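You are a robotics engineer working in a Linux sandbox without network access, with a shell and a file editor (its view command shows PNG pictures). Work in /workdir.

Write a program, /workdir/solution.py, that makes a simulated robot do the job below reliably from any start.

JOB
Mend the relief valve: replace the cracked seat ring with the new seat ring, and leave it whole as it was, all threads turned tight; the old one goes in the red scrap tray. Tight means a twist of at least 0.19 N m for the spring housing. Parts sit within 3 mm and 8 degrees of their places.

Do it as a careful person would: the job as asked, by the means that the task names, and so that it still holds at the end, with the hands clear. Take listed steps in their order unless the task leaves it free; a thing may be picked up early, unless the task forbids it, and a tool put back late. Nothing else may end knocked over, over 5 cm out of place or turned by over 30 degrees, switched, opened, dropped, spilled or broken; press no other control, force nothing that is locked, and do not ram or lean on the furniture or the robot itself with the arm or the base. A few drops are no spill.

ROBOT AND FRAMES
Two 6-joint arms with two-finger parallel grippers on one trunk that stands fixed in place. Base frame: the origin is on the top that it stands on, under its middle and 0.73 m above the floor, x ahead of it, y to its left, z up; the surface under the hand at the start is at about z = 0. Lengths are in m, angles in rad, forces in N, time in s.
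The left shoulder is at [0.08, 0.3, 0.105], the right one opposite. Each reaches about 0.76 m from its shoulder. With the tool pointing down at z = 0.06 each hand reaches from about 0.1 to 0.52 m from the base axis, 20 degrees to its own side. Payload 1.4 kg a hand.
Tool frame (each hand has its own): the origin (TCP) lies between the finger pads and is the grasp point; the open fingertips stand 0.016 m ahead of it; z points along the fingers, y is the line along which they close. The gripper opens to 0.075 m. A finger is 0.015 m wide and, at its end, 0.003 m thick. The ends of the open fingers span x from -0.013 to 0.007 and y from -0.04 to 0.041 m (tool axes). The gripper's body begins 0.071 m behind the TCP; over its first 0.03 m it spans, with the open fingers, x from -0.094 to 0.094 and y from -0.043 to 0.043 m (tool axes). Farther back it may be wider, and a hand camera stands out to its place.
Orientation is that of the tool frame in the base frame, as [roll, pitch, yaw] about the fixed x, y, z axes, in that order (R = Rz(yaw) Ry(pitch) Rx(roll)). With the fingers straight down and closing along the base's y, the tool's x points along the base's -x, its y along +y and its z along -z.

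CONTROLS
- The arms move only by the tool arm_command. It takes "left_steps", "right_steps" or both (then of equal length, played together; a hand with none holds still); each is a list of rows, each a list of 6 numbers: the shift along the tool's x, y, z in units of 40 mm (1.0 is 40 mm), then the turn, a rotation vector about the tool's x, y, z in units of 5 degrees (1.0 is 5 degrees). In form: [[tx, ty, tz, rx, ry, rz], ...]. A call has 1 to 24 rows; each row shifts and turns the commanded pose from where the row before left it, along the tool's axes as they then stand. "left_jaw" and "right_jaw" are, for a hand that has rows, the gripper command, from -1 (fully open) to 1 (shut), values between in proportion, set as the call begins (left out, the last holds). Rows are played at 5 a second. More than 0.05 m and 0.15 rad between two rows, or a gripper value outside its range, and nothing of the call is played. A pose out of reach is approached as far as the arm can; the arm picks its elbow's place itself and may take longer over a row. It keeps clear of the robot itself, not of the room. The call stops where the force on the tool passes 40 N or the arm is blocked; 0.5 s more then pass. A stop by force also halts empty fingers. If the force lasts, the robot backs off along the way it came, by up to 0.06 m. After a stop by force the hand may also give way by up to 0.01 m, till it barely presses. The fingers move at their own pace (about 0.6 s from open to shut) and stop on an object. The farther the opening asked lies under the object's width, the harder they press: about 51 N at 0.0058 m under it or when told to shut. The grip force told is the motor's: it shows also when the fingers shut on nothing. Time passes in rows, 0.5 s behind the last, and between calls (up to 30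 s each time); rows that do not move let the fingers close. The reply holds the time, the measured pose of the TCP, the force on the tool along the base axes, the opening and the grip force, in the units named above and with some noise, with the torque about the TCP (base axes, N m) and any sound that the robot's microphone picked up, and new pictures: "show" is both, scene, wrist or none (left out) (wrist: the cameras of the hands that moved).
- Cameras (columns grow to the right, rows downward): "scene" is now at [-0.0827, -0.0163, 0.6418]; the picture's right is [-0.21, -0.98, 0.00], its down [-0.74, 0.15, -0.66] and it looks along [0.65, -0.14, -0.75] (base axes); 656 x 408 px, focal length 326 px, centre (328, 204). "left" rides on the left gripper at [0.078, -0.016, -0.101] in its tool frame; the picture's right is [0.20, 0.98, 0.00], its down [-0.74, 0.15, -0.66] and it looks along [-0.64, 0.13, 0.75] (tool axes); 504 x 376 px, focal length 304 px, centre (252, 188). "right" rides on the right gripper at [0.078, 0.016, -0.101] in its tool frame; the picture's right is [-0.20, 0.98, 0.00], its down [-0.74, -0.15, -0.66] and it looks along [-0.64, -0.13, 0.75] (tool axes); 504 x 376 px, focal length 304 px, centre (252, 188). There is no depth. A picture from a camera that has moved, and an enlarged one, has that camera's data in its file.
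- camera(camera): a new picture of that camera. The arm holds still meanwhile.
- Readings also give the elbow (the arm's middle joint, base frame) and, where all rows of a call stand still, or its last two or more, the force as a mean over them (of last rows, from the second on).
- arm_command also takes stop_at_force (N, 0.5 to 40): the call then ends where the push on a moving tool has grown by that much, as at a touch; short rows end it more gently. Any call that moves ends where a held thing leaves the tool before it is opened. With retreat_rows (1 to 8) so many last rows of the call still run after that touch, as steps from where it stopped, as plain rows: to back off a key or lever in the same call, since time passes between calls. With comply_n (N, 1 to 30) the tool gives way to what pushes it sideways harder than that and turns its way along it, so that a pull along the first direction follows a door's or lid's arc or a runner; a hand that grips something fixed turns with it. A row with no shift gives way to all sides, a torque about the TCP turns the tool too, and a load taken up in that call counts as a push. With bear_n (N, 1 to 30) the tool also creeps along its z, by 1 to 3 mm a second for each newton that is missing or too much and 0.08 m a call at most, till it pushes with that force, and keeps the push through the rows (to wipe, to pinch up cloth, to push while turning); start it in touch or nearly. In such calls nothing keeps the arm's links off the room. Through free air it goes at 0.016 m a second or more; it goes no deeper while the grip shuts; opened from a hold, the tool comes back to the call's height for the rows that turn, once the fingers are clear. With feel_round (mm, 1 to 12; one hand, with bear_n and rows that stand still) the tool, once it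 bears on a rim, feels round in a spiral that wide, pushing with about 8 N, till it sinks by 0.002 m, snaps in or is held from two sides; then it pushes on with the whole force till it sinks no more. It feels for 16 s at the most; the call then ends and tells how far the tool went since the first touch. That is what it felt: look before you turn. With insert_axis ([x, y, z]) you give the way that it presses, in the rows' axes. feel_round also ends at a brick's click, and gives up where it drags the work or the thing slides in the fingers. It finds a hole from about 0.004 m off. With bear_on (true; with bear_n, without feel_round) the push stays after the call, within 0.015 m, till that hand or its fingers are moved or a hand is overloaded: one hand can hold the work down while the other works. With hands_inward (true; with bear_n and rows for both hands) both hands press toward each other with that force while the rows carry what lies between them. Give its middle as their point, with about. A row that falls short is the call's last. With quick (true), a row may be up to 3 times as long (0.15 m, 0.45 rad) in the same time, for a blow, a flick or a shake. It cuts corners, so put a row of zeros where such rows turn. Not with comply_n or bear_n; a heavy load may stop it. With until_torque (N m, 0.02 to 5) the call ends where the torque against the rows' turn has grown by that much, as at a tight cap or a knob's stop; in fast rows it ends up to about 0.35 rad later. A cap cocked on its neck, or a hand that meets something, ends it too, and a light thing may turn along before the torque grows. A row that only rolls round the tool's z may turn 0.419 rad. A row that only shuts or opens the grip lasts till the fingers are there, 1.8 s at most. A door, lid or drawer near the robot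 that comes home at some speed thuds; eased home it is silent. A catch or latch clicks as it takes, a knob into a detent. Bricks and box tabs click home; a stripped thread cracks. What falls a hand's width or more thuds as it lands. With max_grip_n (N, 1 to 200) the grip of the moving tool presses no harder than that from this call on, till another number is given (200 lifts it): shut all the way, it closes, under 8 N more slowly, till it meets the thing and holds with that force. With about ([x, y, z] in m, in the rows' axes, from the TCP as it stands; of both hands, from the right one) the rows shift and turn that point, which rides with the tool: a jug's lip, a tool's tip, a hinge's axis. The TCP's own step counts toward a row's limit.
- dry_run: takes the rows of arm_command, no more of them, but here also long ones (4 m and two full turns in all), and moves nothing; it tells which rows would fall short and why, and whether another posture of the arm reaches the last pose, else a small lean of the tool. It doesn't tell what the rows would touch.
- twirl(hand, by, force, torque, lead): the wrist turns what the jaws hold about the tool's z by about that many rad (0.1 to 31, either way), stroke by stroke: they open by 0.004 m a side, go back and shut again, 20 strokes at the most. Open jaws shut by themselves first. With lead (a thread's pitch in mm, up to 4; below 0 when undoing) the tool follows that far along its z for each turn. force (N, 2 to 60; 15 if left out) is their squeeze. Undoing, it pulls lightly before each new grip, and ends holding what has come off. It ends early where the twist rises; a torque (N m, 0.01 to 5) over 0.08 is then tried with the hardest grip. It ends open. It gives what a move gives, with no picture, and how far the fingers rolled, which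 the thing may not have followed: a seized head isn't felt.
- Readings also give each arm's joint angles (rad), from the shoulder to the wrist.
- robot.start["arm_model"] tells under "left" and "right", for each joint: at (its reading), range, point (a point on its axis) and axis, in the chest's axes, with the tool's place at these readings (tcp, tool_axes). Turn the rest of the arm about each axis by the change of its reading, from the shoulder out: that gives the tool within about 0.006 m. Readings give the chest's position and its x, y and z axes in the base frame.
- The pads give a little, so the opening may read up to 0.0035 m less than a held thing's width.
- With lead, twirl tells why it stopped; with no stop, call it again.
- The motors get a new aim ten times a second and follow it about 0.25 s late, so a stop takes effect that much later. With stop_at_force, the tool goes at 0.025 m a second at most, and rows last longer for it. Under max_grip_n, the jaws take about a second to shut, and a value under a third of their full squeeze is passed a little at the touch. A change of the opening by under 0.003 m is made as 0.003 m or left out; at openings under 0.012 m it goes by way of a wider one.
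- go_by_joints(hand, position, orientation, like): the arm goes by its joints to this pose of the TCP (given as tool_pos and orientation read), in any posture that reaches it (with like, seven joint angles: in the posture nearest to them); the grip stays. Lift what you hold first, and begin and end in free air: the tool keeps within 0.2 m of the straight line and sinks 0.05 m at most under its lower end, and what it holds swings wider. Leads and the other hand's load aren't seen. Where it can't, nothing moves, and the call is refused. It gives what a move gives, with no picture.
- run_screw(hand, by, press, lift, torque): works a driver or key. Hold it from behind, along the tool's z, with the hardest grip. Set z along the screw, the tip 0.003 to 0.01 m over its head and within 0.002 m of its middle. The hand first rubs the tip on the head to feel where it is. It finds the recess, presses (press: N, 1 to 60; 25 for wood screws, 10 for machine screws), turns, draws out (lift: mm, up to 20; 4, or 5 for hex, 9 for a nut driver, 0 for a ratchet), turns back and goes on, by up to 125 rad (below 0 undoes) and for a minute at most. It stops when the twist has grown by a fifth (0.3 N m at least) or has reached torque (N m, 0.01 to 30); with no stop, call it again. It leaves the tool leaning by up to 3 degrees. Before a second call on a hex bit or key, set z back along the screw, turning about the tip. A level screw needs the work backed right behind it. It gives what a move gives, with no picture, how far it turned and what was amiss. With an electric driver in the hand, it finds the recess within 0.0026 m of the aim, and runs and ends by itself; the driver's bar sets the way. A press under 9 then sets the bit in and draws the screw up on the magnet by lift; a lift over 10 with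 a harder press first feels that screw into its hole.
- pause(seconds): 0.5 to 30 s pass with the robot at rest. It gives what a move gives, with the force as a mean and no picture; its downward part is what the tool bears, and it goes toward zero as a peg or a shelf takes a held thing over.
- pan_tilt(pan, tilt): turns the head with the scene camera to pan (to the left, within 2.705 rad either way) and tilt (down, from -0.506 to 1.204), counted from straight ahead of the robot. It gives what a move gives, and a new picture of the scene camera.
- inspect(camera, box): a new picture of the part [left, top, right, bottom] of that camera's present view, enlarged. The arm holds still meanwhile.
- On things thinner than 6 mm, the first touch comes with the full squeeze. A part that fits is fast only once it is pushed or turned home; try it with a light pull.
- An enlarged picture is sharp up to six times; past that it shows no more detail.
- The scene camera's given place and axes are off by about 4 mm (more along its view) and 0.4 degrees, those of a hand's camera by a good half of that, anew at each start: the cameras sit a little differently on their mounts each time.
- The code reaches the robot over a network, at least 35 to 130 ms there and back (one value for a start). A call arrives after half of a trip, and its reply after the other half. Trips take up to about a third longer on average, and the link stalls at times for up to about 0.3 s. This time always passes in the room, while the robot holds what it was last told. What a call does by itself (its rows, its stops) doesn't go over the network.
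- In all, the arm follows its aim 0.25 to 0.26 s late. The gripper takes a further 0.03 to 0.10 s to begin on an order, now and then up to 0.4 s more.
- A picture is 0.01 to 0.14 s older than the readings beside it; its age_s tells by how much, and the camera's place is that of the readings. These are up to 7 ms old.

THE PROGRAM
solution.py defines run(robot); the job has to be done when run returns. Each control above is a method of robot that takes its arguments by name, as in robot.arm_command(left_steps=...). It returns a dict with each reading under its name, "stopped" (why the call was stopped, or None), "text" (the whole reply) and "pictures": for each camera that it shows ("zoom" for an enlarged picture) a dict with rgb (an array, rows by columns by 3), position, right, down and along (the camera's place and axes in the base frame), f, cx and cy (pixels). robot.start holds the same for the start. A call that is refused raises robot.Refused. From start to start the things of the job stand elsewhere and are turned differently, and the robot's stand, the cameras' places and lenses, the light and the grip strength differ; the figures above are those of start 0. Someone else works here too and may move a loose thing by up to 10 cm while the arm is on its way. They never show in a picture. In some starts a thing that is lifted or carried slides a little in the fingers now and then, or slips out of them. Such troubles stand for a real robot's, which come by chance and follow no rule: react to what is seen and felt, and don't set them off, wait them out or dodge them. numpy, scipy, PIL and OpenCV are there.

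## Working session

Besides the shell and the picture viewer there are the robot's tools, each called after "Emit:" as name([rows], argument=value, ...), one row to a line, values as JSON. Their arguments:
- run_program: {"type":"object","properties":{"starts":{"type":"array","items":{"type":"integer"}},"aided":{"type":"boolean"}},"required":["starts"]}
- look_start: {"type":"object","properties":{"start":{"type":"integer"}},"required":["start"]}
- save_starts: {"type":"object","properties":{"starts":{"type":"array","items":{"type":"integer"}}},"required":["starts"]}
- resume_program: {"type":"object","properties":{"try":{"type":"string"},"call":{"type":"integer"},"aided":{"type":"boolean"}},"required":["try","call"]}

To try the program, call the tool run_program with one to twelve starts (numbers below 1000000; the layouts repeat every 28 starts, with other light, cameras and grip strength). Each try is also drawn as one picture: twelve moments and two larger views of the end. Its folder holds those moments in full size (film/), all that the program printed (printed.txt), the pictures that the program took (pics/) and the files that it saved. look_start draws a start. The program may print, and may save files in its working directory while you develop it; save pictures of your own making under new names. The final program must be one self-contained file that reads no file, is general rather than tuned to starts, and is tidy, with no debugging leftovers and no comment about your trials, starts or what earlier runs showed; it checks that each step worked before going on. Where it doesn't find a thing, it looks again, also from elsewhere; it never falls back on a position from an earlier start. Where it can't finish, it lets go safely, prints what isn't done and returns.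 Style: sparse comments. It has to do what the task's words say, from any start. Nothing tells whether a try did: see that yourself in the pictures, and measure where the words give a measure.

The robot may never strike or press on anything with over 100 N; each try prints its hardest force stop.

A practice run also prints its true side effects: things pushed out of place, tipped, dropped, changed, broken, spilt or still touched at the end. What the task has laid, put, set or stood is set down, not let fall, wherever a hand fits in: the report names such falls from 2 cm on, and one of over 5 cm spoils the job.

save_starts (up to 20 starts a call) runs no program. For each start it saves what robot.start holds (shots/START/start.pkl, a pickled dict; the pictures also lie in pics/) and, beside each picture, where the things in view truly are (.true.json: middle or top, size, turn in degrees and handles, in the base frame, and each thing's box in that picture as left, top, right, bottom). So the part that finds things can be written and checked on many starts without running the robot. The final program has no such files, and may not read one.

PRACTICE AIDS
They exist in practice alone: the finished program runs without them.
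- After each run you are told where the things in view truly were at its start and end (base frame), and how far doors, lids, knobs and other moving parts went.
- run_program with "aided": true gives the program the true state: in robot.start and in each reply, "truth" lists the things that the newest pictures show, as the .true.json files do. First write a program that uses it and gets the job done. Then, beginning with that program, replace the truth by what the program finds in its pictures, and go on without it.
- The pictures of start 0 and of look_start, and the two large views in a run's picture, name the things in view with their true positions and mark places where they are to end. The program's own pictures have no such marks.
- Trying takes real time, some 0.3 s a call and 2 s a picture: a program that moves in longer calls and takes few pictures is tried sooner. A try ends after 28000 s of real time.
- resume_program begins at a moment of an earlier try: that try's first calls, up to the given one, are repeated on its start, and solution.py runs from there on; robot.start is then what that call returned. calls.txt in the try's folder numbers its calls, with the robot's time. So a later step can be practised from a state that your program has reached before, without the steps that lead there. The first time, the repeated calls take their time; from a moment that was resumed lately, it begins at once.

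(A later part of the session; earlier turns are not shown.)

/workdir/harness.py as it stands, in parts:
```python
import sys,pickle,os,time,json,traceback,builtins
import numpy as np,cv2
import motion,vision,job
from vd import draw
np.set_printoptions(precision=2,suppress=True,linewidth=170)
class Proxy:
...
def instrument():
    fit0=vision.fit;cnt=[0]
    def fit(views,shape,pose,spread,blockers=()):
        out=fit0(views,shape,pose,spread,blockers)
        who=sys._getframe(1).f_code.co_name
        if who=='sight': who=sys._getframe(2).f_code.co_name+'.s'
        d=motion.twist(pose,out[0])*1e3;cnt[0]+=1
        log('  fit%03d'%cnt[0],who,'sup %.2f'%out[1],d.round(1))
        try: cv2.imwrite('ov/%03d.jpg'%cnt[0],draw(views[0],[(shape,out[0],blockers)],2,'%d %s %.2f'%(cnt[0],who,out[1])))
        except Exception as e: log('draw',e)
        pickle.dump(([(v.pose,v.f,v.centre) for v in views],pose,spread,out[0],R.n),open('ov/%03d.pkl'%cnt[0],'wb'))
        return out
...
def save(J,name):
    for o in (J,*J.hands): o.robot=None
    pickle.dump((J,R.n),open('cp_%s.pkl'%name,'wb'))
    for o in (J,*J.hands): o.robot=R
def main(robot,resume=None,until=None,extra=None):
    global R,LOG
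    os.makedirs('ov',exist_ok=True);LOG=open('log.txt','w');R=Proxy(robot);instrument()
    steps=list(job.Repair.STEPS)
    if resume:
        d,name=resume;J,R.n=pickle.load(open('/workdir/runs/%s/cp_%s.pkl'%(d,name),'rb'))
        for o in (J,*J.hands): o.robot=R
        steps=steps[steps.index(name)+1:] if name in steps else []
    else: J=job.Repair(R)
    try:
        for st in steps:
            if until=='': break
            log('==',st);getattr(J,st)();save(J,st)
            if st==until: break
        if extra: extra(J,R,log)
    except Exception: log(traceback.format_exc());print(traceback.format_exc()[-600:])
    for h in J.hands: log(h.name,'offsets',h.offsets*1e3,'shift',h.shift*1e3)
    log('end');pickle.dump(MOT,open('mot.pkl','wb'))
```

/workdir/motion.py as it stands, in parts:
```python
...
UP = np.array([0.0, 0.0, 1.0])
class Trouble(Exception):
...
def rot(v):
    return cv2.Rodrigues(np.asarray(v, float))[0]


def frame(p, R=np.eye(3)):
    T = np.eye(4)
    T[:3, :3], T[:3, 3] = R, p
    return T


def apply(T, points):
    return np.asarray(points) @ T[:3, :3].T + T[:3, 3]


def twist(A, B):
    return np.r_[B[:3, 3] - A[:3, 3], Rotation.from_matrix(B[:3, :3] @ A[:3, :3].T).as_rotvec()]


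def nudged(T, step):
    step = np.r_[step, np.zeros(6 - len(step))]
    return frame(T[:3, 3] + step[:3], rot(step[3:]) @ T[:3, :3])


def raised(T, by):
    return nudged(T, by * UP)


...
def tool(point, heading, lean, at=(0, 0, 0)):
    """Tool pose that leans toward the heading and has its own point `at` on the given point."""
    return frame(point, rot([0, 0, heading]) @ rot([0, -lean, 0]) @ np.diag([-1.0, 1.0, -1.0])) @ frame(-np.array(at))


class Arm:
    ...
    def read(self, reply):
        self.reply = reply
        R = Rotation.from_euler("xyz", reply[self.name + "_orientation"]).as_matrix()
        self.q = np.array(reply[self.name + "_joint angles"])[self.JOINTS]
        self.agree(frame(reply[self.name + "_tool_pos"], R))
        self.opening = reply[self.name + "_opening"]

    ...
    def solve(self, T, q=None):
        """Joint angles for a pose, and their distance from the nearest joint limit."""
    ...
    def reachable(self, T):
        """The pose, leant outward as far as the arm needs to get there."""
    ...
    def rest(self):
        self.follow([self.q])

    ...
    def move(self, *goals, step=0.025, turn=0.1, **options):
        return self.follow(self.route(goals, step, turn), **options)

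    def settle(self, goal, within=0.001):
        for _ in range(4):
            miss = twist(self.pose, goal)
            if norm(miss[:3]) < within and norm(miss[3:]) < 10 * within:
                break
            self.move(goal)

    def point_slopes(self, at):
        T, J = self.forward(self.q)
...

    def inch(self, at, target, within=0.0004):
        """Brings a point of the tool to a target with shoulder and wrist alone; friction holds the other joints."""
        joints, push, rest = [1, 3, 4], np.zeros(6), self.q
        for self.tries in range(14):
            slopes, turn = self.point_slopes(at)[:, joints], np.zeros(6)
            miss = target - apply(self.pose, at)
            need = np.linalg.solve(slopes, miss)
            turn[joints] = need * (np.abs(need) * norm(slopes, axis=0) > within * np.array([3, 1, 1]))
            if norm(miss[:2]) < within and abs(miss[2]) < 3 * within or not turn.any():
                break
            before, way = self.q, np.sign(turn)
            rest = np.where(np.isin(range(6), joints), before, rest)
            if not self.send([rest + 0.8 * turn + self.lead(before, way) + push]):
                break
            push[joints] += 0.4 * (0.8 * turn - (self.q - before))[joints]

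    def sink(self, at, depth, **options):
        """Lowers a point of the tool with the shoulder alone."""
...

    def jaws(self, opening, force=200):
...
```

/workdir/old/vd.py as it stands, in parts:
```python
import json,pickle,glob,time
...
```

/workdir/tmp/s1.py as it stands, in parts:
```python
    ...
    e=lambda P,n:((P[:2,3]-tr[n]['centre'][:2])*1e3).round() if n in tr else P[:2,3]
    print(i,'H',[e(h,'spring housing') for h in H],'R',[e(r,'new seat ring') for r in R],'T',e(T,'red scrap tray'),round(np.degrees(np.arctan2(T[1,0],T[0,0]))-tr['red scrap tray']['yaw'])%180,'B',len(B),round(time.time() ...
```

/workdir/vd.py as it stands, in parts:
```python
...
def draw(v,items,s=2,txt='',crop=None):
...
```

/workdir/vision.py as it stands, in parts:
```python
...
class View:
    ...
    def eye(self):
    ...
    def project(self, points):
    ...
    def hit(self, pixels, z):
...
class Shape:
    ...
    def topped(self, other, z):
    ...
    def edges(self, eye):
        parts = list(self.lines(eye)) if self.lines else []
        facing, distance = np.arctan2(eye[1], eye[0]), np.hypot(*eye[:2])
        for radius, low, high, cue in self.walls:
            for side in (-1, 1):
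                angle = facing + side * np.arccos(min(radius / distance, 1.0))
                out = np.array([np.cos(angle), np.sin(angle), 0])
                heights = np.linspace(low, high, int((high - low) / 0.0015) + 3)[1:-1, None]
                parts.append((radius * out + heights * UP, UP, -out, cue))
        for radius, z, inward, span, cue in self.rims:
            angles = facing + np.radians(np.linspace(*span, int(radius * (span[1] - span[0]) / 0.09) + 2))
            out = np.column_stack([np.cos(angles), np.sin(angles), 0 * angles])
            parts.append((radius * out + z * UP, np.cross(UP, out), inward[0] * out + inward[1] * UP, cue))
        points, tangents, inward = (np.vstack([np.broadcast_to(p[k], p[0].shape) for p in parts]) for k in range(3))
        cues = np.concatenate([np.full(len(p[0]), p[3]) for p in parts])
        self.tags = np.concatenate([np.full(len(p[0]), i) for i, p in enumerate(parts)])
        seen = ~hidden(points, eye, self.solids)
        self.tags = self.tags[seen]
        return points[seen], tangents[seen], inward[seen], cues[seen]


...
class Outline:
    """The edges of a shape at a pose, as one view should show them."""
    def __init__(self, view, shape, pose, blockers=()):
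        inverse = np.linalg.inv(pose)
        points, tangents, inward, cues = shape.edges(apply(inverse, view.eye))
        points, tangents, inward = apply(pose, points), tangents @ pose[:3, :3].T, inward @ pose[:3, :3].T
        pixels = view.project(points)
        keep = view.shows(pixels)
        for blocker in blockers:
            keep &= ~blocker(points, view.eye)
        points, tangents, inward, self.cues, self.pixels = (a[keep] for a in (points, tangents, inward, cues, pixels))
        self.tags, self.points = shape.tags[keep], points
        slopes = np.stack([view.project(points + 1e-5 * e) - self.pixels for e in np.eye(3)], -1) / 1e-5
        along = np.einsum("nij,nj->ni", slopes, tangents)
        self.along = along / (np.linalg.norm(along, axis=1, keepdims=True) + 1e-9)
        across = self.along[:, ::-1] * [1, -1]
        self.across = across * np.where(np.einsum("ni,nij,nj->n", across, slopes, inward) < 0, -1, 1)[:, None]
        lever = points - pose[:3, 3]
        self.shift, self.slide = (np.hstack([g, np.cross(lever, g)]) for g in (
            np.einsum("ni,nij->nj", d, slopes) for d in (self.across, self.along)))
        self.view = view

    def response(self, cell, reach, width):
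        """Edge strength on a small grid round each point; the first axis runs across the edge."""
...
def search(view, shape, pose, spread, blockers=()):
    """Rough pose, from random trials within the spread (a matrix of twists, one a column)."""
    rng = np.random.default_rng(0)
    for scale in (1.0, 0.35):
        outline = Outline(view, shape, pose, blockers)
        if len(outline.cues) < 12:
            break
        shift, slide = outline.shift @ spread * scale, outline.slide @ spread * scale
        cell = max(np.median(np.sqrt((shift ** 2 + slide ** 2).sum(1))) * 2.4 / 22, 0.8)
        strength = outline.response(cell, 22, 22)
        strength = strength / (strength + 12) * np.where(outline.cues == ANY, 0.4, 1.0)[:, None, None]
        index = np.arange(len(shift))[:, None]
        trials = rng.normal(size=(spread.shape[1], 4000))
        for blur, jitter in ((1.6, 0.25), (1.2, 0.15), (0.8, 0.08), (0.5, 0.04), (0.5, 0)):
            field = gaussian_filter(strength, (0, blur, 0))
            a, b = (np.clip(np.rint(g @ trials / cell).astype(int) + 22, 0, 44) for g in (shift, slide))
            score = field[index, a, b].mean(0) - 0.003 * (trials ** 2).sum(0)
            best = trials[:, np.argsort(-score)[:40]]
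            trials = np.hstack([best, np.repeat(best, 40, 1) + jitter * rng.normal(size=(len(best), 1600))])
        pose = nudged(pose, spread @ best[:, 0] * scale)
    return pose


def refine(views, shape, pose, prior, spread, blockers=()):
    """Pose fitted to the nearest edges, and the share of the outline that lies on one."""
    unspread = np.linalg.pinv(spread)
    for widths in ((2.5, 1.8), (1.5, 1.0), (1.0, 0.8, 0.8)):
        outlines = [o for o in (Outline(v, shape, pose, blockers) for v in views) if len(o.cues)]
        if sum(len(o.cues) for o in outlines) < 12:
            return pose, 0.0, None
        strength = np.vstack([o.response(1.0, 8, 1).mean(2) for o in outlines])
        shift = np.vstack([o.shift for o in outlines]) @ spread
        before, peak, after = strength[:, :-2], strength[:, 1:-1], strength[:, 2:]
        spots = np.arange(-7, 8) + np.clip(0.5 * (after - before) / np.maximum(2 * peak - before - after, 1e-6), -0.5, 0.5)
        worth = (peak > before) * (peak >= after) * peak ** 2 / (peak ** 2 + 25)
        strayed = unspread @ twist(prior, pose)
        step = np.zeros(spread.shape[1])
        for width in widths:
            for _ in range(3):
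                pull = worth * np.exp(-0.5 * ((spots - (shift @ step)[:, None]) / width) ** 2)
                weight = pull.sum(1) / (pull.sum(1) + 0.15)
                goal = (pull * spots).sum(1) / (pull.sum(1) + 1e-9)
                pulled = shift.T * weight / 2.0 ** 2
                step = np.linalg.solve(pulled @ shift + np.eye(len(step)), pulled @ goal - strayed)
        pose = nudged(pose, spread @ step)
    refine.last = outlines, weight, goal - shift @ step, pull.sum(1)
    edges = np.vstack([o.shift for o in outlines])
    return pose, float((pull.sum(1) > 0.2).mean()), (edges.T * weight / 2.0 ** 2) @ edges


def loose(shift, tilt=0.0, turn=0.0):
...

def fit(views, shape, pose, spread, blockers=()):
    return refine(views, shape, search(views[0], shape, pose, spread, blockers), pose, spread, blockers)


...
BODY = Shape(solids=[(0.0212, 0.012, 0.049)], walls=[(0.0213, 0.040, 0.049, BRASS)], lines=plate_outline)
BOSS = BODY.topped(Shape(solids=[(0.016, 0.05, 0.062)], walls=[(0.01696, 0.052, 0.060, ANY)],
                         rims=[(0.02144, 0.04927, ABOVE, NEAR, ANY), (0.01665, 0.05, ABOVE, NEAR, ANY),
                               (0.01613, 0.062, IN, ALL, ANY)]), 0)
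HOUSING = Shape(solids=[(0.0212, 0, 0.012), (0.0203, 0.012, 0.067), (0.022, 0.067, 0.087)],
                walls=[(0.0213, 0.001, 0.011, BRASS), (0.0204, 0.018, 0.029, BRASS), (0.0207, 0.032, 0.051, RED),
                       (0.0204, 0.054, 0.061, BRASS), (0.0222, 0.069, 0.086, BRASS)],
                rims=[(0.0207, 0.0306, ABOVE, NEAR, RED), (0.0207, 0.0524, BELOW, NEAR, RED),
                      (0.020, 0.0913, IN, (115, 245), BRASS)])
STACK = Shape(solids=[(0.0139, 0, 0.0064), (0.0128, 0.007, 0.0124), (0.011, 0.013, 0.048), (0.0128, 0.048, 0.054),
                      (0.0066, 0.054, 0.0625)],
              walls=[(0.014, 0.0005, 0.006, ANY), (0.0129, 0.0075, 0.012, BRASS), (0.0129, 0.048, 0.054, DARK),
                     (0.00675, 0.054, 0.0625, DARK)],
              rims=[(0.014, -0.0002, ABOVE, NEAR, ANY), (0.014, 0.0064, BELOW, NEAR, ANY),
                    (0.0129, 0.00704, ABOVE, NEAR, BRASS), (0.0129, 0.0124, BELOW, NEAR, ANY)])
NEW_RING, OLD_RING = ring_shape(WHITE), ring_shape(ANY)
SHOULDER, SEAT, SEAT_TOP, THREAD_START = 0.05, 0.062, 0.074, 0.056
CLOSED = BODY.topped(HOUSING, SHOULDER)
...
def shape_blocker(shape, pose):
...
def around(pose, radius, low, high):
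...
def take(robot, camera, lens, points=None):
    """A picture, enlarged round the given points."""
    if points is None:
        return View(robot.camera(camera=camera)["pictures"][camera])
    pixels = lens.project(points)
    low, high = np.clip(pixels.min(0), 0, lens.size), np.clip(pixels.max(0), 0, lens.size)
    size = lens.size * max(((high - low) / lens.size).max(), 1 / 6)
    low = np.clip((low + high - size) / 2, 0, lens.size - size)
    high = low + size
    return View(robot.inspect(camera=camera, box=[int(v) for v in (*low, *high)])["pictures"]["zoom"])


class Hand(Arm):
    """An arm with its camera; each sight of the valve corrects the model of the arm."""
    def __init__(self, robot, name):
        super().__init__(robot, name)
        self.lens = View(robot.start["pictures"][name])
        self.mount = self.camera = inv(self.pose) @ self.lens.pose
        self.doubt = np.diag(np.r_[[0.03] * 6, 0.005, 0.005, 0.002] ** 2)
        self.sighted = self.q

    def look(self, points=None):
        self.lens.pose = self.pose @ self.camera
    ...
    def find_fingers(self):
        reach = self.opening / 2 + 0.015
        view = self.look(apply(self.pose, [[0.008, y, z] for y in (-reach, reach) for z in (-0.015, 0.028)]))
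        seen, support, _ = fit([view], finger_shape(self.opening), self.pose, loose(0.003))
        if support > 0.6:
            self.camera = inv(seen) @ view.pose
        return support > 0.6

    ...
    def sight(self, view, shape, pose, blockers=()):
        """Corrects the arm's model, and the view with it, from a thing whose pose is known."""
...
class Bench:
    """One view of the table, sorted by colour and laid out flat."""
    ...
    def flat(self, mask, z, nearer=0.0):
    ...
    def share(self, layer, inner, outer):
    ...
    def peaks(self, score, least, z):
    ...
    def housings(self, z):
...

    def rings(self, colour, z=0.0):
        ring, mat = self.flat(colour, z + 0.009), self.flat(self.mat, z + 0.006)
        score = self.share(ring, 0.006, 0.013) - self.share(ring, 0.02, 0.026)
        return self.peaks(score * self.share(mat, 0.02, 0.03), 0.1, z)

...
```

```bash
cd /workdir; cp job.py old/job_v1.py; cp vision.py old/vision_v1.py; cp motion.py old/motion_v1.py
cat > job.py <<'EOF'
from vision import *

# z: its foot on the valve; at: the tool's point that goes on its axis, `hold` above its foot
Part = namedtuple("Part", "name shape z height at hold lean opening width play force weight")
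CASE = Part("spring housing", HOUSING, THREAD_START, 0.093, (-0.002, 0, 0), 0.08, 0.45, 0.075, 0.044, 0.0025, 35, 3.0)
POPPET = Part("poppet and spring", STACK, SEAT_TOP, 0.063, (-0.002, 0, 0.0056), 0.0032, 0.6, 0.05, 0.027, 0.0012, 18, 1.0)
OLD = Part("cracked seat ring", OLD_RING, SEAT, 0.012, (0, 0, 0.012), 0.0078, 0.3, 0.042, 0.0241, 0.0018, 18, 0.0)
NEW = OLD._replace(name="new seat ring", shape=NEW_RING)
PITCH = 0.0015 / (2 * np.pi)
SNUG, TIGHT = 0.2, 0.4


class Slipped(Trouble):
    pass


def grasp(part, foot, heading, lean):
    return tool(foot + part.hold * UP, heading, lean, part.at)


def backed(T, by):
    return T @ frame([0, 0, -by])


def hand_spheres(hand, T, opening):
    half = opening / 2
    fingers = [[x, side * (half + y), z, r] for side in (-1, 1) for x, y, z, r in (
        (0, 0.0015, 0.011, 0.004), (-0.003, 0.004, 0, 0.008), (-0.009, 0.008, -0.022, 0.016), (-0.012, 0.013, -0.05, 0.026))]
    spheres = np.array(fingers + [[0, 0, -0.105, 0.043], [-0.06, 0, -0.105, 0.036], [0, 0, -0.17, 0.045],
                                  [*hand.camera[:3, 3], 0.025]])
    return apply(T, spheres[:, :3]), spheres[:, 3]


class Repair:
    def __init__(self, robot):
        self.robot = robot
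        self.hands = [Hand(robot, "left"), Hand(robot, "right")]
        self.fitted, self.parked, self.ring = [OLD, POPPET, CASE], None, None
        self.foot, self.thread = SHOULDER, 4.25 * 2 * np.pi

    # Seeing

    def scene(self, points=None):
        return take(self.robot, "scene", self.lens, points)

    def turn_head(self, pan, tilt):
        self.lens = View(self.robot.pan_tilt(pan=pan, tilt=tilt)["pictures"]["scene"])

    def at_valve(self, z):
        return self.valve[:3, 3] + z * UP

    @property
    def valve_top(self):
        return max([SEAT + 0.005] + [part.z + part.height for part in self.fitted])

    def find_valve(self):
        for self.gaze in ((0.1, 0.95), (0.5, 0.9), (-0.4, 0.9), (0.1, 0.6)):
            self.turn_head(*self.gaze)
            for spot in Bench(self.lens).housings(SHOULDER):
                spot = raised(spot, -SHOULDER)
                view = self.scene(around(spot, 0.095, 0, 0.13))
                pose, support, _ = max((fit(view, CLOSED, nudged(spot, [0, 0, 0, 0, 0, yaw]), loose([0.006, 0.006, 0], 0, 0.25))
                                        for yaw in np.arange(4) * np.pi / 4), key=lambda found: found[1])
                if support > 0.7:
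                    self.valve = pose
                    self.main, self.helper = sorted(self.hands, key=lambda hand: norm(hand.base - pose[:2, 3]))
                    return
        raise Trouble("the valve is not in sight")

    def cameras(self):
        """The head's camera, then the main hand's from several places, then the head's turned aside."""
        yield self.scene
        hand = self.main
        for swing in (0, -0.6, 0.6, -1.2):
            bearing = hand.bearing(self.at_valve(0)) - swing * np.sign(hand.base[1])
            goal = tool([*(hand.base + 0.23 * np.array([np.cos(bearing), np.sin(bearing)])), 0.17], bearing, 0.15)
            if self.room(hand, goal) > 0.01:
                self.travel(hand, goal, jaw=0.075)
                yield hand.look
        self.stand_by(hand)
        for pan in (-0.6, 0.6):
            self.turn_head(self.gaze[0] + pan, 1.1)
            yield self.scene

    def find(self, part, cameras):
        """Where the part stands on the table, or None."""
        for camera in cameras:
            bench = Bench(camera())
            spots = bench.housings(0) if part is CASE else bench.rings(bench.pale if part is NEW else bench.brown, bench.mat)
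            for spot in spots:
                view = camera(around(spot, 0.035, 0, part.height))
                pose, support, _ = fit(view, part.shape, spot, loose([0.004, 0.004, 0.001]))
                if support > 0.62:
                    return frame(pose[:3, 3] * [1, 1, 0])

    def survey(self, lying=None):
        """Maps how far each place is from things on the table, leaving out one that is to be picked up."""
        bench = Bench(self.scene())
        free = bench.flat(bench.mat, 0) > 0.5
        if lying is not None:
            for spot in (lying, bench.view.hit(bench.view.project(lying + 0.012 * UP), 0)):
                free |= norm(Bench.PLACES - spot[:2], axis=-1) < 0.018
        free &= (np.abs((Bench.PLACES - self.valve[:2, 3]) @ self.valve[:2, :2]) > [0.045, 0.06]).any(-1)
        free = cv2.morphologyEx(free.astype(np.uint8), cv2.MORPH_CLOSE, np.ones((3, 3)))
        sheets = cv2.morphologyEx((bench.flat(bench.pale, 0) > 0.5).astype(np.uint8), cv2.MORPH_OPEN, np.ones((14, 14)))
        ahead = Bench.PLACES[..., 0] > self.valve[0, 3] + 0.05
        self.gaps = [(distance_transform_edt(free) * Bench.CELL, 0.04),
                     (distance_transform_edt(~(ahead & (sheets > 0))) * Bench.CELL, 0.2)]
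        return bench

    def blockers(self):
        standing = [shape_blocker(part.shape, frame(self.at_valve(part.z))) for part in self.fitted]
        return standing + [shape_blocker(hand.part.shape, hand.carried) for hand in self.hands if hand.part]

    def sight_boss(self, hand, top=0.085):
        view = hand.look(around(self.valve, 0.05, 0.01, top))
        hand.sight(view, BOSS, self.valve, self.blockers())
        return view

    def see_held(self, hand, shift=0.002, tilt=0.04):
        """Finds how the part lies between the fingers, also if it has slid or swung."""
        pose, part, axes = hand.carried, hand.part, np.kron(np.eye(2), hand.pose[:3, :3])
        view = hand.look(around(pose, 0.03, -0.02, part.height + 0.005))
        seen, support, _ = fit(view, part.shape, pose, axes * [shift, 0.0005, shift, 0.008, tilt, 0.008], hand.fingers())
        if support < 0.7:
            slid, better, _ = fit(view, part.shape, raised(pose, -0.008), axes * [0.005, 0.001, 0.007, 0.01, 0.15, 0.01], hand.fingers())
            if better > support + 0.12:
                seen, support = slid, better
        if support > 0.5:
            hand.held = inv(hand.pose) @ seen
        print("held", hand.held[:3, 3] * 1000, "axis", hand.held[:3, 2], "op %.1f" % (hand.opening * 1000))  #D
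        return support > 0.5

    # Planning and moving

    def room(self, hand, T, opening=0.075, skip=()):
        """Least distance between the hand at a pose and anything else."""
        centres, radii = hand_spheres(hand, T, opening)
        cells = np.clip((centres[:, :2] - Bench.CORNER) / Bench.CELL, 0, np.array(Bench.PLACES.shape[:2]) - 1).astype(int)
        columns = [(gap[cells[:, 0], cells[:, 1]], top) for gap, top in self.gaps]
        posts = [(other.base, 0.075, 0.3) for other in self.hands] + [(np.zeros(2), 0.05, 0.6)]
        if "valve" not in skip:
            posts.append((self.valve[:2, 3], 0.024, self.valve_top))
        if self.parked is not None and CASE.name not in skip:
            posts.append((self.parked[:2, 3], 0.024, CASE.height))
        columns += [(np.maximum(norm(centres[:, :2] - at, axis=1) - radius, 0), top) for at, radius, top in posts]
        other = self.hands[hand is self.hands[0]]
        beside, sizes = hand_spheres(other, other.pose, other.opening)
        return min(*((np.hypot(gap, np.maximum(centres[:, 2] - top, 0)) - radii).min() for gap, top in columns),
                   (norm(centres[:, None] - beside, axis=-1) - sizes - radii[:, None]).min() - 0.02)

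    def choose(self, hand, point, lean, poses, leans=(0,), turn=0.0, **room):
        """The best heading and lean for a set of poses at a point, and their merit."""
        best = (-np.inf,)
        for change in leans:
            for swing in np.linspace(-1.6, 1.6, 17):
                heading = hand.bearing(point) + swing
                cost = 0.25 * abs(swing - turn) + abs(change)
                if 3 - cost < best[0]:
                    continue
                merit = min(min(hand.solve(T)[1] / 0.05, self.room(hand, T, **room) / 0.008, 3) for T in poses(heading, lean + change))
                best = max(best, (merit - cost, merit, heading, lean + change))
        print("choose", point, "swing %.2f lean %.2f merit %.1f" % (best[2] - hand.bearing(point), best[3], best[1]))  #D
        return best[2], best[3], best[1]

    def free_spot(self, hand, lean, poses):
        """A place and heading to set a part down, out of the way of the valve, the arms and the new ring."""
        places = Bench.PLACES[::5, ::5].reshape(-1, 2)
        gap = np.minimum(self.gaps[0][0][::5, ::5].ravel(), 0.07)
        centre = self.valve[:2, 3]
        keep_off = [(centre + 0.13 * (other.base - centre) / norm(other.base - centre), 0.085) for other in self.hands]
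        for at, distance in keep_off + [(centre, 0.14)] + ([] if self.ring is None else [(self.ring[:2, 3], 0.12)]):
            gap = np.minimum(gap, norm(places - at, axis=1) - distance + 0.07)
        reach = norm(places - hand.base, axis=1)
        score = gap - 0.1 * norm(places - centre, axis=1) - np.abs(reach - np.clip(reach, 0.27, 0.42))
        best = (-np.inf,)
        for _ in range(6):
            i = score.argmax()
            spot = np.r_[places[i], 0]
            heading, _, merit = self.choose(hand, spot, lean, lambda h, l: poses(spot, h, l))
            best = max(best, (score[i] + 0.015 * merit, heading, *spot))
            score = np.where(norm(places - places[i], axis=1) < 0.04, -np.inf, score)
        return np.array(best[2:]), best[1]

    def check(self, hand):
        """Looks into a stop or a change of the grip; tells whether the last move ran to its end."""
        stopped = hand.reply["stopped"]
        if stopped and not (hand.part and "left the tool" in stopped):
            raise Trouble(f"the {hand.name} arm was stopped: {stopped}")
        if hand.part and (stopped or not hand.holds()):
            hand.jaws(0, hand.part.force)
            if hand.opening < hand.part.width - 0.006:
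                raise Slipped(f"the {hand.part.name} slipped out of the fingers")
            self.see_held(hand)
        return not stopped

    def go(self, hand, *goals, **options):
        for goal in goals:
            for _ in range(3):
                hand.move(goal, **options)
                if self.check(hand):
                    break

    def clear_height(self, hand):
        return max(self.valve_top, 0.11) + 0.03 + (max(hand.part.hold - 0.005, 0) if hand.part else 0)

    def travel(self, hand, goal, **options):
        height = self.clear_height(hand)
        high = [hand.reachable(raised(T, height - T[2, 3])) for T in (hand.pose, goal) if T[2, 3] < height - 0.01]
        self.go(hand, *high, goal, **options)

    def stand_by(self, hand, lean=0.45):
        outward = np.sign(hand.base[1])
        bearing = outward * max(outward * hand.bearing(self.at_valve(0)) + 0.95, 0)
        place = [*(hand.base + 0.3 * np.array([np.cos(bearing), np.sin(bearing)])), self.clear_height(hand)]
        self.travel(hand, tool(place, bearing, lean))

    def prepare(self):
        self.find_valve()
        for hand in self.hands:
            if not hand.find_fingers():
                self.stand_by(hand, 0.2)
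                hand.find_fingers()
            self.stand_by(hand)
        self.survey()
        self.ring = self.find(NEW, [self.scene])
        self.calibrate(self.helper, (0.0, 0.4))
        self.stand_by(self.helper)
        self.calibrate(self.main, (-0.7, 0.7, 0.0))
        self.plan_strokes()

    def calibrate(self, hand, turns):
        def poses(heading, lean):
            return [tool(self.at_valve(0.02), heading, lean, (-0.05, 0, 0.19))]
        seen = 0
        for turn in (*turns, -0.4, 1.0):
            heading, lean, _ = self.choose(hand, self.at_valve(0), 0.35, poses, (0, -0.2, 0.2, 0.35), turn)
            self.travel(hand, poses(heading, lean)[0])
            seen += hand.sight(hand.look(around(self.valve, 0.085, 0, 0.1)), CLOSED, self.valve)
            if seen == len(turns):
                return
        if not seen:
            raise Trouble(f"the {hand.name} camera does not find the valve")

    # Taking and letting go

    def grip(self, hand, part, pose):
        hand.rest()
        hand.jaws(0, part.force)
        hand.part, hand.held = part, inv(hand.pose) @ pose
        hand.held[1, 3] = 0

    def lift(self, hand, height=0.012):
        """Lifts the gripped part a little; if it does not come along as it was taken, it is let go where it lay."""
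        if hand.holds():
            self.see_held(hand, 0.001, 0.03)
            start, taken, lay = hand.pose, hand.held, hand.carried
            hand.load = hand.part.weight
            hand.move(raised(start, height), step=0.003)
            hand.jaws(0, hand.part.force)
            self.see_held(hand)
            risen, slid = hand.carried[2, 3] - lay[2, 3], twist(taken, hand.held)
            print("lift", "risen %.1f" % (risen * 1000), "slid", slid * 1000, "op %.1f" % (hand.opening * 1000))  #D
            if hand.holds() and risen > 0.005 and norm(slid[:3]) < 0.003 + 0.1 * hand.part.hold and norm(slid[3:]) < 0.15:
                return True
            if hand.opening > 0.015:
                hand.move(raised(hand.pose, -risen if hand.holds() else start[2, 3] - hand.pose[2, 3]), step=0.003)
        self.release(hand)
        return False

    def release(self, hand, back=0.045):
        opening, hand.part, hand.load = hand.part.opening, None, 0.0
        hand.rest()
        hand.jaws(opening)
        if back:
            self.go(hand, backed(hand.pose, back), step=0.012)

    def touch_down(self, hand, goal):
        """Lowers the hand from just over the goal till what it holds is borne."""
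        for depth in (0.007, 0.013):
            self.go(hand, raised(goal, -depth), step=0.004)
            if hand.pose[2, 3] > goal[2, 3] - depth + 0.0035:
                break

    def pick_up(self, hand, part):
        with closing(self.cameras()) as cameras:
            pose = self.find(part, cameras)
        self.turn_head(*self.gaze)
        if pose is None:
            raise Trouble(f"the {part.name} is not to be found")
        self.survey(pose[:3, 3])

        def poses(heading, lean):
            T = grasp(part, pose[:3, 3], heading, lean)
            return [backed(T, 0.07), backed(T, 0.028), T, raised(T, 0.05 + part.hold)]
        lean, leans = (self.lean, (0,)) if part is CASE else (part.lean, (0, 0.15, -0.15, 0.3))
        heading, lean, _ = self.choose(hand, pose[:3, 3], lean, poses, leans, opening=part.opening, skip=[part.name])
        self.travel(hand, poses(heading, lean)[0], jaw=part.opening)
        for stage, doubt in enumerate((0.004, 0.002, 0.0015)):
            view = hand.look(around(pose, 0.025 + 3 * doubt, 0, part.height))
            pose, support, _ = fit(view, part.shape, pose, loose([doubt, doubt, 0.0015]), hand.fingers())
            if support < 0.5:
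                self.go(hand, backed(hand.pose, 0.02 * stage))
                return False
            if stage < 2:
                self.go(hand, poses(heading, lean)[stage + 1], step=0.01)
        hand.inch(part.at, pose[:3, 3] + part.hold * UP, 0.0006 + 0.01 * part.hold)
        self.grip(hand, part, pose)
        return self.lift(hand)

    def take_from_valve(self, hand, part):
        foot = self.at_valve(part.z)

        def poses(heading, lean):
            T = grasp(part, foot, heading, lean)
            return [T, raised(T, 0.035), backed(T, 0.05)]
        self.survey()
        heading, lean, _ = self.choose(hand, foot, part.lean, poses, (0, 0.15, -0.15), opening=0.05, skip=["valve"])
        goal, _, before = poses(heading, lean)
        self.travel(hand, before, jaw=0.05)
        for stop in (raised(goal, 0.004), goal):
            self.sight_boss(hand)
            self.go(hand, stop)
        hand.inch(part.at, foot + part.hold * UP, 0.0006)
        self.grip(hand, part, frame(foot))
        self.sight_boss(hand)
        hand.held = inv(hand.pose) @ frame(foot)
        return self.lift(hand)

    def fetch(self, hand, part):
        for _ in range(6):
            if part not in self.fitted:
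                if self.pick_up(hand, part):
                    self.parked = None if part is CASE else self.parked
                    return
                self.stand_by(hand)
            elif self.unscrew(hand) if part is CASE else self.take_from_valve(hand, part):
                self.fitted.remove(part)
                return
        raise Trouble(f"the {part.name} cannot be got hold of")

    def transfer(self, hand, part, put):
        """Puts a part where it belongs; if it is lost on the way, it is sought and taken again."""
        for _ in range(4):
            if hand.part is not part:
                self.fetch(hand, part)
            try:
                return put(hand)
            except Slipped as slip:
                print(slip)
                if hand.part:
                    self.release(hand, back=0)
                self.stand_by(hand)
                if part is OLD and self.ring_in_tray():
                    return
                place = frame(self.at_valve(part.z))
                if fit(self.scene(around(place, 0.04, 0, part.height)), part.shape, place, loose(0.002, 0.1))[1] > 0.62:
                    self.fitted.append(part)
        raise Trouble(f"the {part.name} keeps slipping")

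    # The spring housing

    def on_housing(self, foot, heading):
        return grasp(CASE, self.at_valve(foot), heading, self.lean)

    def plan_strokes(self):
        """Finds the lean and the range of headings over which the main hand can turn the housing."""
        hand = self.main

        def poses(heading, lean):
            return [grasp(CASE, self.at_valve(z), heading, lean) for z in (SHOULDER, 0.15)]
        self.middle, self.lean, _ = self.choose(hand, self.at_valve(0), CASE.lean, poses, (0, 0.1, 0.2), skip=["valve"])
        self.sweep = []
        for way in (-1, 1):
            heading, q = self.middle, None
            for _ in range(32):
                T = self.on_housing(THREAD_START, heading + way * 0.05)
                q, margin = hand.solve(T, q)
                if margin < 0.09 or self.room(hand, T, skip=["valve"]) < 0.01:
                    break
                heading += way * 0.05
            self.sweep.append(heading)

    def swing(self, hand, heading, rise=0.0, turn=0.13, **options):
        """Swings the hand round the valve's axis; tells whether it got there."""
        shares = np.linspace(0, 1, int(abs(heading - self.heading) / turn) + 2)[1:]
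        goals = [self.on_housing(self.foot + rise * s, self.heading + (heading - self.heading) * s) for s in shares]
        done = hand.move(*goals, turn=1.0, **options)
        if not done and "torque" not in hand.reply["stopped"]:
            raise Trouble(f"the {hand.name} arm was stopped: {hand.reply['stopped']}")
        axis = hand.pose[:3, 1]
        self.heading = self.middle + (np.arctan2(-axis[0], axis[1]) - self.middle + np.pi) % (2 * np.pi) - np.pi
        return done

    def take_hold(self, hand, heading):
        hand.jaws(CASE.opening)
        self.swing(hand, heading)
        hand.settle(self.on_housing(self.foot, heading), 0.002)

    def stroke(self, hand, start, end, force, **options):
        """One turn of the housing along its thread; tells whether it ran to its end."""
        self.take_hold(hand, start)
        hand.jaws(0, force)
        if abs(hand.opening - CASE.width) > 0.004:
            raise Trouble("the fingers miss the spring housing")
        before = self.foot
        done = self.swing(hand, end, np.clip(before + PITCH * (end - start), SHOULDER, THREAD_START) - before, **options)
        self.foot = np.clip(before + PITCH * (self.heading - start), SHOULDER, THREAD_START)
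        print("stroke %.2f -> %.2f (%.2f)" % (start, self.heading, end), "Mz", hand.reply[hand.name + "_moment"][2], "op %.1f" % (hand.opening * 1000))  #D
        return done

    def reach_housing(self, hand):
        self.heading = self.middle
        goal = self.on_housing(self.foot, self.middle)
        self.travel(hand, backed(goal, 0.05), jaw=CASE.opening)
        hand.sight(hand.look(around(self.valve, 0.08, 0, 0.14)), BODY.topped(HOUSING, self.foot), self.valve)
        self.go(hand, goal)

    def unscrew(self, hand):
        low, high = self.sweep
        self.reach_housing(hand)
        while self.thread > 0.1:
            self.stroke(hand, low, min(high, low + self.thread), CASE.force)
            self.thread -= min(high - low, self.thread)
        self.take_hold(hand, self.middle)
        self.grip(hand, CASE, frame(self.at_valve(self.foot)))
        if self.lift(hand):
            return True
        self.thread = high - low
        return False

    def upright(self, hand, foot):
        """The tool pose that stands the held part on a point, at the present heading."""
        axes = hand.carried[:3, :3]
        return frame(foot, rot(np.cross(axes[:, 2], UP)) @ axes) @ inv(hand.held)

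    def set_down(self, hand):
        """Stands the held part on a free place of the table, and tells where."""
        part = hand.part

        def poses(spot, heading, lean):
            return [grasp(part, spot + z * UP, heading, lean) for z in (0, 0.13)]
        lean = np.arccos(-hand.held[2, 2])
        spot, heading = self.free_spot(hand, lean, poses)
        self.travel(hand, grasp(part, spot + 0.03 * UP, heading, lean))
        self.see_held(hand)
        self.go(hand, self.upright(hand, spot + 0.008 * UP), step=0.008)
        self.touch_down(hand, self.upright(hand, spot))
        place = frame(hand.carried[:3, 3] * [1, 1, 0])
        self.release(hand)
        return place

    def park_housing(self, hand):
        for foot in (0.085, 0.115, 0.15):
            self.go(hand, self.upright(hand, self.at_valve(foot)), step=0.008)
        self.see_held(hand)
        if hand.carried[2, 3] < 0.146:
            self.go(hand, hand.reachable(self.upright(hand, self.at_valve(0.152))), step=0.008)
        place = self.set_down(hand)
        self.parked, support, _ = fit(hand.look(around(place, 0.04, 0, 0.1)), HOUSING, place, loose(0.003), hand.fingers())
        if support < 0.55:
            raise Slipped("the spring housing does not stand where it was set down")
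        self.stand_by(hand)

    def watch_housing(self, pose):
        """Where the helper's camera sees the housing, measured from the valve in the same picture."""
        watcher = self.helper
        view = watcher.look(np.vstack([around(self.valve, 0.06, 0, 0.06), around(pose, 0.03, 0, 0.07)]))
        watcher.sight(view, BOSS, self.valve, [*self.blockers(), shape_blocker(HOUSING, pose)])
        seen, support, _ = fit(view, HOUSING, pose, loose([0.002, 0.002, 0.004], 0.015), self.main.fingers() + watcher.fingers())
        print("housing at", (seen[:3, 3] - self.at_valve(0)) * 1000, seen[:2, 2] * 1000)  #D
        return seen if support > 0.55 else pose

    def lower_housing(self, hand, foot, within):
        """Brings the housing's foot to a height, and centres it there."""
        self.go(hand, self.upright(hand, self.at_valve(foot)), step=0.005)
        for _ in range(4):
            hand.held = inv(hand.pose) @ self.watch_housing(hand.carried)
            at, miss = hand.held[:3, 3], hand.carried[:3, 3] - self.at_valve(foot)
            if norm(miss[:2]) < within or miss[2] > 0.004:
                break
            hand.inch(at, self.at_valve(foot), 0.0006)
            self.check(hand)

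    def put_housing_on(self, hand):
        watcher = self.helper

        def poses(heading, lean):
            return [tool(self.at_valve(0.08), heading, lean, (-0.1, 0, 0.11))]
        self.go(hand, hand.reachable(raised(hand.pose, self.clear_height(hand) - hand.pose[2, 3])))
        self.see_held(hand)
        above = self.on_housing(0.16, self.middle)
        self.go(hand, hand.reachable(raised(above, max(0.16 - apply(above, hand.held[:3, 3])[2], 0))))
        self.see_held(hand)
        heading, lean, _ = self.choose(watcher, self.at_valve(0), 0.4, poses, (0, 0.15, -0.15))
        self.travel(watcher, poses(heading, lean)[0], jaw=0.075)
        hand.held = inv(hand.pose) @ self.watch_housing(hand.carried)
        for _ in range(3):
            for foot, within in ((0.143, 0.0015), (0.115, 0.002), (0.088, 0.0015), (0.067, 0.001)):
                self.lower_housing(hand, foot, within)
            self.touch_down(hand, self.upright(hand, self.at_valve(THREAD_START + 0.002)))
            if self.watch_housing(hand.carried)[2, 3] < THREAD_START + 0.003:
                self.release(hand, back=0)
                self.fitted.append(CASE)
                self.heading, self.foot = self.middle, THREAD_START
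                self.stand_by(watcher)
                return
        raise Trouble("the spring housing does not go onto its thread")

    def screw_on(self):
        hand, (low, high) = self.main, self.sweep
        for _ in range(int(6 * 2 * np.pi / (high - low)) + 2):
            if self.stroke(hand, high, low, 15, until_torque=SNUG):
                continue
            if not self.stroke(hand, self.middle + 0.3, self.middle - 0.3, 45, turn=0.02, until_torque=TIGHT):
                break
        else:
            raise Trouble("the spring housing does not come tight")
        hand.jaws(CASE.opening)
        self.go(hand, backed(hand.pose, 0.06))
        view = hand.look(around(self.valve, 0.08, 0, 0.14))
        hand.sight(view, BODY.topped(HOUSING, SHOULDER), self.valve)
        self.stand_by(hand)
        view = self.scene(around(self.valve, 0.095, 0, 0.15))
        body = fit(view, BODY, self.valve, loose(0.001))[0]
        seen, support, _ = fit(view, HOUSING, raised(body, SHOULDER + 0.002), loose([0, 0, 0.003]))
        print("final foot %.1f" % ((seen[2, 3] - body[2, 3]) * 1000))  #D
        if support > 0.6 and seen[2, 3] - body[2, 3] > SHOULDER + 0.003:
            raise Trouble("the spring housing has stuck before it was home")

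    # The inner parts

    def hold_poppet(self, hand):
        self.stand_by(hand, POPPET.lean)

    def ring_in_tray(self):
        bench = Bench(self.scene())
        tray = bench.tray()
        for spot in bench.rings(~bench.red, bench.red, 0.004):
            if tray is not None and (np.abs(apply(inv(tray), spot[:3, 3]))[:2] < [0.06, 0.045]).all():
                return True
        return False

    def find_tray(self):
        for pan in (0, -0.6, 0.6):
            self.turn_head(self.gaze[0] + pan, self.gaze[1])
            tray = Bench(self.lens).tray()
            if tray is not None:
                self.turn_head(*self.gaze)
                return tray[:3, 3]
        raise Trouble("the red scrap tray is not in sight")

    def scrap(self, hand):
        def poses(heading, lean):
            return [grasp(OLD, self.tray + z * UP, heading, lean) for z in (0.047, 0.072)]
        for _ in range(3):
            heading, lean, _ = self.choose(hand, self.tray, OLD.lean, poses, (0, 0.15, 0.3), opening=OLD.opening)
            self.travel(hand, poses(heading, lean)[1])
            seen = Bench(hand.look()).tray()
            if seen is not None and norm(seen[:3, 3] - self.tray) < 0.02:
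                break
            self.stand_by(hand)
            self.tray = self.find_tray()
        else:
            self.travel(hand, poses(heading, lean)[1])
        goal = grasp(OLD, self.tray + 0.004 * UP, heading, lean)
        self.go(hand, raised(goal, 0.012))
        self.touch_down(hand, goal)
        self.release(hand, back=0)
        self.stand_by(hand)
        if not self.ring_in_tray() and self.find(OLD, [self.scene]) is not None:
            self.tray = self.find_tray()
            raise Slipped("the cracked seat ring lies beside the tray")
        print("in tray", self.ring_in_tray())  #D

    def seat(self, hand):
        """Sets the held part on the valve's axis, and sees that it stays there."""
        part, gap = hand.part, 0.0085
        foot, lean = self.at_valve(min(part.z, self.valve_top)), np.arccos(-hand.held[2, 2])

        def poses(heading, lean):
            return [grasp(part, foot + z * UP, heading, lean) for z in (0.03, 0.005)]
        heading, lean, _ = self.choose(hand, foot, lean, poses, opening=0.05, skip=["valve"])
        self.travel(hand, poses(heading, lean)[0])
        self.see_held(hand)
        self.sight_boss(hand)
        for _ in range(4):
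            self.go(hand, self.upright(hand, foot + gap * UP), step=0.006)
            for _ in range(4):
                self.sight_boss(hand)
                self.see_held(hand, 0.001, 0.02)
                at = hand.held[:3, 3]
                slope = hand.point_slopes(at)[:, 1]
                target = foot + gap * slope / slope[2]
                print("miss", (hand.carried[:3, 3] - target) * 1000)  #D
                if norm((hand.carried[:3, 3] - target)[:2]) < 0.0008:
                    break
                hand.inch(at, target, 0.0005)
                self.check(hand)
            hand.sink(at, hand.carried[2, 3] - foot[2] + 0.005)
            self.check(hand)
            self.sight_boss(hand)
            self.see_held(hand, 0.001, 0.02)
            print("seated", (hand.carried[:3, 3] - foot) * 1000)  #D
            if hand.carried[2, 3] - foot[2] < 0.002:
                break
        else:
            raise Trouble(f"the {part.name} does not go into its place")
        self.release(hand)
        view = hand.look(around(self.valve, 0.05, 0.01, part.z + part.height))
        hand.sight(view, BOSS, self.valve, [*self.blockers(), shape_blocker(part.shape, frame(foot))])
        seen, support, _ = fit(view, part.shape, frame(foot), loose(0.002, 0.05), hand.fingers())
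        miss = twist(frame(foot), seen)
        print("left", miss * 1000)  #D
        if support < 0.45 or norm(miss[:3]) > 0.003 or norm(miss[3:]) > 0.14:
            raise Slipped(f"the {part.name} does not sit right")
        self.fitted.append(part)
        self.stand_by(hand)

    # The job

    def remove_housing(self):
        self.transfer(self.main, CASE, self.park_housing)

    def remove_poppet(self):
        self.transfer(self.helper, POPPET, self.hold_poppet)

    def scrap_old_ring(self):
        self.tray = self.find_tray()
        self.transfer(self.main, OLD, self.scrap)

    def fit_new_ring(self):
        self.transfer(self.main, NEW, self.seat)

    def fit_poppet(self):
        self.transfer(self.helper, POPPET, self.seat)

    def fit_housing(self):
        self.transfer(self.main, CASE, self.put_housing_on)

    STEPS = ("prepare", "remove_housing", "remove_poppet", "scrap_old_ring", "fit_new_ring", "fit_poppet", "fit_housing", "screw_on")
EOF
python - <<'EOF'
import re
s=open('vision.py').read()
s=s.replace('''def refine(views, shape, pose, prior, spread, blockers=()):''','''def refine(view, shape, pose, prior, spread, blockers=()):''')
s=s.replace('''        outlines = [o for o in (Outline(v, shape, pose, blockers) for v in views) if len(o.cues)]
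        if sum(len(o.cues) for o in outlines) < 12:
            return pose, 0.0, None
        strength = np.vstack([o.response(1.0, 8, 1).mean(2) for o in outlines])
        shift = np.vstack([o.shift for o in outlines]) @ spread
''','''        outline = Outline(view, shape, pose, blockers)
        if len(outline.cues) < 12:
            return pose, 0.0, None
        strength, shift = outline.response(1.0, 8, 1).mean(2), outline.shift @ spread
''')
s=s.replace('''    refine.last = outlines, weight, goal - shift @ step, pull.sum(1)
    edges = np.vstack([o.shift for o in outlines])
    return pose, float((pull.sum(1) > 0.2).mean()), (edges.T * weight / 2.0 ** 2) @ edges
''','''    return pose, float((pull.sum(1) > 0.2).mean()), (outline.shift.T * weight / 2.0 ** 2) @ outline.shift
''')
s=s.replace('''def fit(views, shape, pose, spread, blockers=()):
    return refine(views, shape, search(views[0], shape, pose, spread, blockers), pose, spread, blockers)''','''def fit(view, shape, pose, spread, blockers=()):
    return refine(view, shape, search(view, shape, pose, spread, blockers), pose, spread, blockers)''')
s=s.replace('fit([view], ','fit(view, ')
s=s.replace('''        self.tags = np.concatenate([np.full(len(p[0]), i) for i, p in enumerate(parts)])
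''','').replace('''        self.tags = self.tags[seen]
''','').replace('''        self.tags, self.points = shape.tags[keep], points
''','')
s=s.replace('''        self.sighted = self.q

    def look''','''        self.sighted, self.part, self.held = self.q, None, None

    @property
    def carried(self):
        return self.pose @ self.held

    def holds(self):
        return abs(self.opening - self.part.width) < self.part.play

    def look''')
s=s.replace('''    def rings(self, colour, z=0.0):
        ring, mat = self.flat(colour, z + 0.009), self.flat(self.mat, z + 0.006)
        score = self.share(ring, 0.006, 0.013) - self.share(ring, 0.02, 0.026)
        return self.peaks(score * self.share(mat, 0.02, 0.03), 0.1, z)''','''    def rings(self, colour, ground, z=0.0):
        ring, ground = self.flat(colour, z + 0.009), self.flat(ground, z + 0.006)
        score = self.share(ring, 0.006, 0.013) - self.share(ring, 0.02, 0.026)
        return self.peaks(score * self.share(ground, 0.02, 0.03), 0.1, z)''')
open('vision.py','w').write(s)
s=open('motion.py').read()
s=s.replace('import numpy as np\nimport cv2\n','from collections import namedtuple\nfrom contextlib import closing\n\nimport cv2\nimport numpy as np\n').replace('for self.tries in range(14)','for _ in range(14)')
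open('motion.py','w').write(s)
s=open('harness.py').read()
s=s.replace('def fit(views,shape','def fit(view,shape').replace('fit0(views,','fit0(view,').replace('draw(views[0]','draw(view').replace('[(v.pose,v.f,v.centre) for v in views]','[(view.pose,view.f,view.centre)]')
open('harness.py','w').write(s)
EOF
grep -n "part" harness.py
```

```text
(no output)
```

```bash
cd /workdir; python - <<'EOF'
s=open('job.py').read()
def rep(a,b,n=1):
    global s
    assert s.count(a)>=1,a
    s=s.replace(a,b)
rep('''        with closing(self.cameras()) as cameras:
            pose = self.find(part, cameras)
        self.turn_head(*self.gaze)
        if pose is None:
            raise Trouble(f"the {part.name} is not to be found")
        self.survey(pose[:3, 3])
''','''        pose = None if part is POPPET else self.find(part, self.cameras())
        if pose is None:
            raise Trouble(f"the {part.name} is lost")
        self.stand_by(hand)
        self.survey(pose[:3, 3])
        if part is CASE:
            self.parked = pose
''')
rep('''        bench = Bench(self.scene())
        free = bench.flat(bench.mat, 0) > 0.5''','''        self.turn_head(*self.gaze)
        bench = Bench(self.lens)
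        free = bench.flat(bench.mat, 0) > 0.5''')
rep('''* Bench.CELL, 0.2)]
        return bench
''','''* Bench.CELL, 0.2)]
''')
rep('''            hand.move(raised(start, height), step=0.003)
            hand.jaws(0, hand.part.force)
''','''            if not hand.move(raised(start, height), step=0.003) or not hand.holds():
                hand.jaws(0, hand.part.force)
''')
rep('''        self.grip(hand, part, frame(foot))
        self.sight_boss(hand)
''','''        self.grip(hand, part, frame(foot))
        if hand.opening < 0.018:
            self.fitted.remove(part)
        self.sight_boss(hand)
''')
rep('''                place = frame(self.at_valve(part.z))
                if fit(self.scene(around(place, 0.04, 0, part.height)), part.shape, place, loose(0.002, 0.1))[1] > 0.62:
                    self.fitted.append(part)
''','''                if self.may_be_on_valve(part):
                    self.fitted.append(part)
''')
rep('''    def transfer(self, hand, part, put):''','''    def may_be_on_valve(self, part):
        if part is CASE:
            place, self.foot = frame(self.at_valve(part.z)), part.z
            return fit(self.scene(around(place, 0.04, 0, part.height)), HOUSING, place, loose(0.003, 0.04))[1] > 0.6
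        return part is POPPET or self.find(part, [self.scene]) is None

    def transfer(self, hand, part, put):''')
rep('''    def hold_poppet(self, hand):
''','''    def hold_poppet(self, hand):
        start = hand.pose
        self.go(hand, raised(start, 0.03), step=0.008)
        if not hand.holds():
            hand.move(raised(start, -0.01), step=0.006)
            raise Slipped("the poppet has slid back onto its seat")
''')
rep('''    STEPS = ("prepare", "remove_housing", "remove_poppet", "scrap_old_ring", "fit_new_ring", "fit_poppet", "fit_housing", "screw_on")
''','''    def give_up(self):
        """Sets down what the hands hold, and takes them clear."""
        for hand in (self.main, self.helper):
            with suppress(Trouble, self.robot.Refused):
                if hand.part is POPPET:
                    self.seat(hand)
                elif hand.part:
                    self.set_down(hand)
            with suppress(Trouble, self.robot.Refused):
                hand.part, hand.load = None, 0.0
                hand.rest()
                hand.jaws(0.075)
                self.stand_by(hand)


STEPS = ((Repair.prepare, "find the valve"),
         (Repair.remove_housing, "take the spring housing off"),
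         (Repair.remove_poppet, "lift the poppet and spring out"),
         (Repair.scrap_old_ring, "put the cracked seat ring in the scrap tray"),
         (Repair.fit_new_ring, "fit the new seat ring"),
         (Repair.fit_poppet, "put the poppet and spring back"),
         (Repair.fit_housing, "put the spring housing back"),
         (Repair.screw_on, "turn the spring housing tight"))


def run(robot):
    repair = Repair(robot)
    for done, (step, _) in enumerate(STEPS):
        try:
            step(repair)
        except (Trouble, robot.Refused) as trouble:
            if done:
                repair.give_up()
            print(f"Stopped: {trouble}. Not done: {'; '.join(text for _, text in STEPS[done:])}.")
            return
    print("The relief valve is mended.")
''')
open('job.py','w').write(s)
s=open('motion.py').read()
rep('import closing','import suppress')
open('motion.py','w').write(s)
s=open('harness.py').read()
rep("steps=list(job.Repair.STEPS)","steps=[f.__name__ for f,_ in job.STEPS]")
rep("        for o in (J,*J.hands): o.robot=R\n        steps=","        P={p.name:p for p in (job.CASE,job.POPPET,job.OLD,job.NEW)};J.fitted=[P[p.name] for p in J.fitted]\n        for h in J.hands: h.part=h.part and P[h.part.name]\n        for o in (J,*J.hands): o.robot=R\n        steps=")
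open('harness.py','w').write(s)
EOF
cat > solution.py <<'EOF'
import sys
sys.path.insert(0,'/workdir')
import harness
def run(robot): harness.main(robot)
EOF
python -c "import harness"
```

```text
(no output)
```

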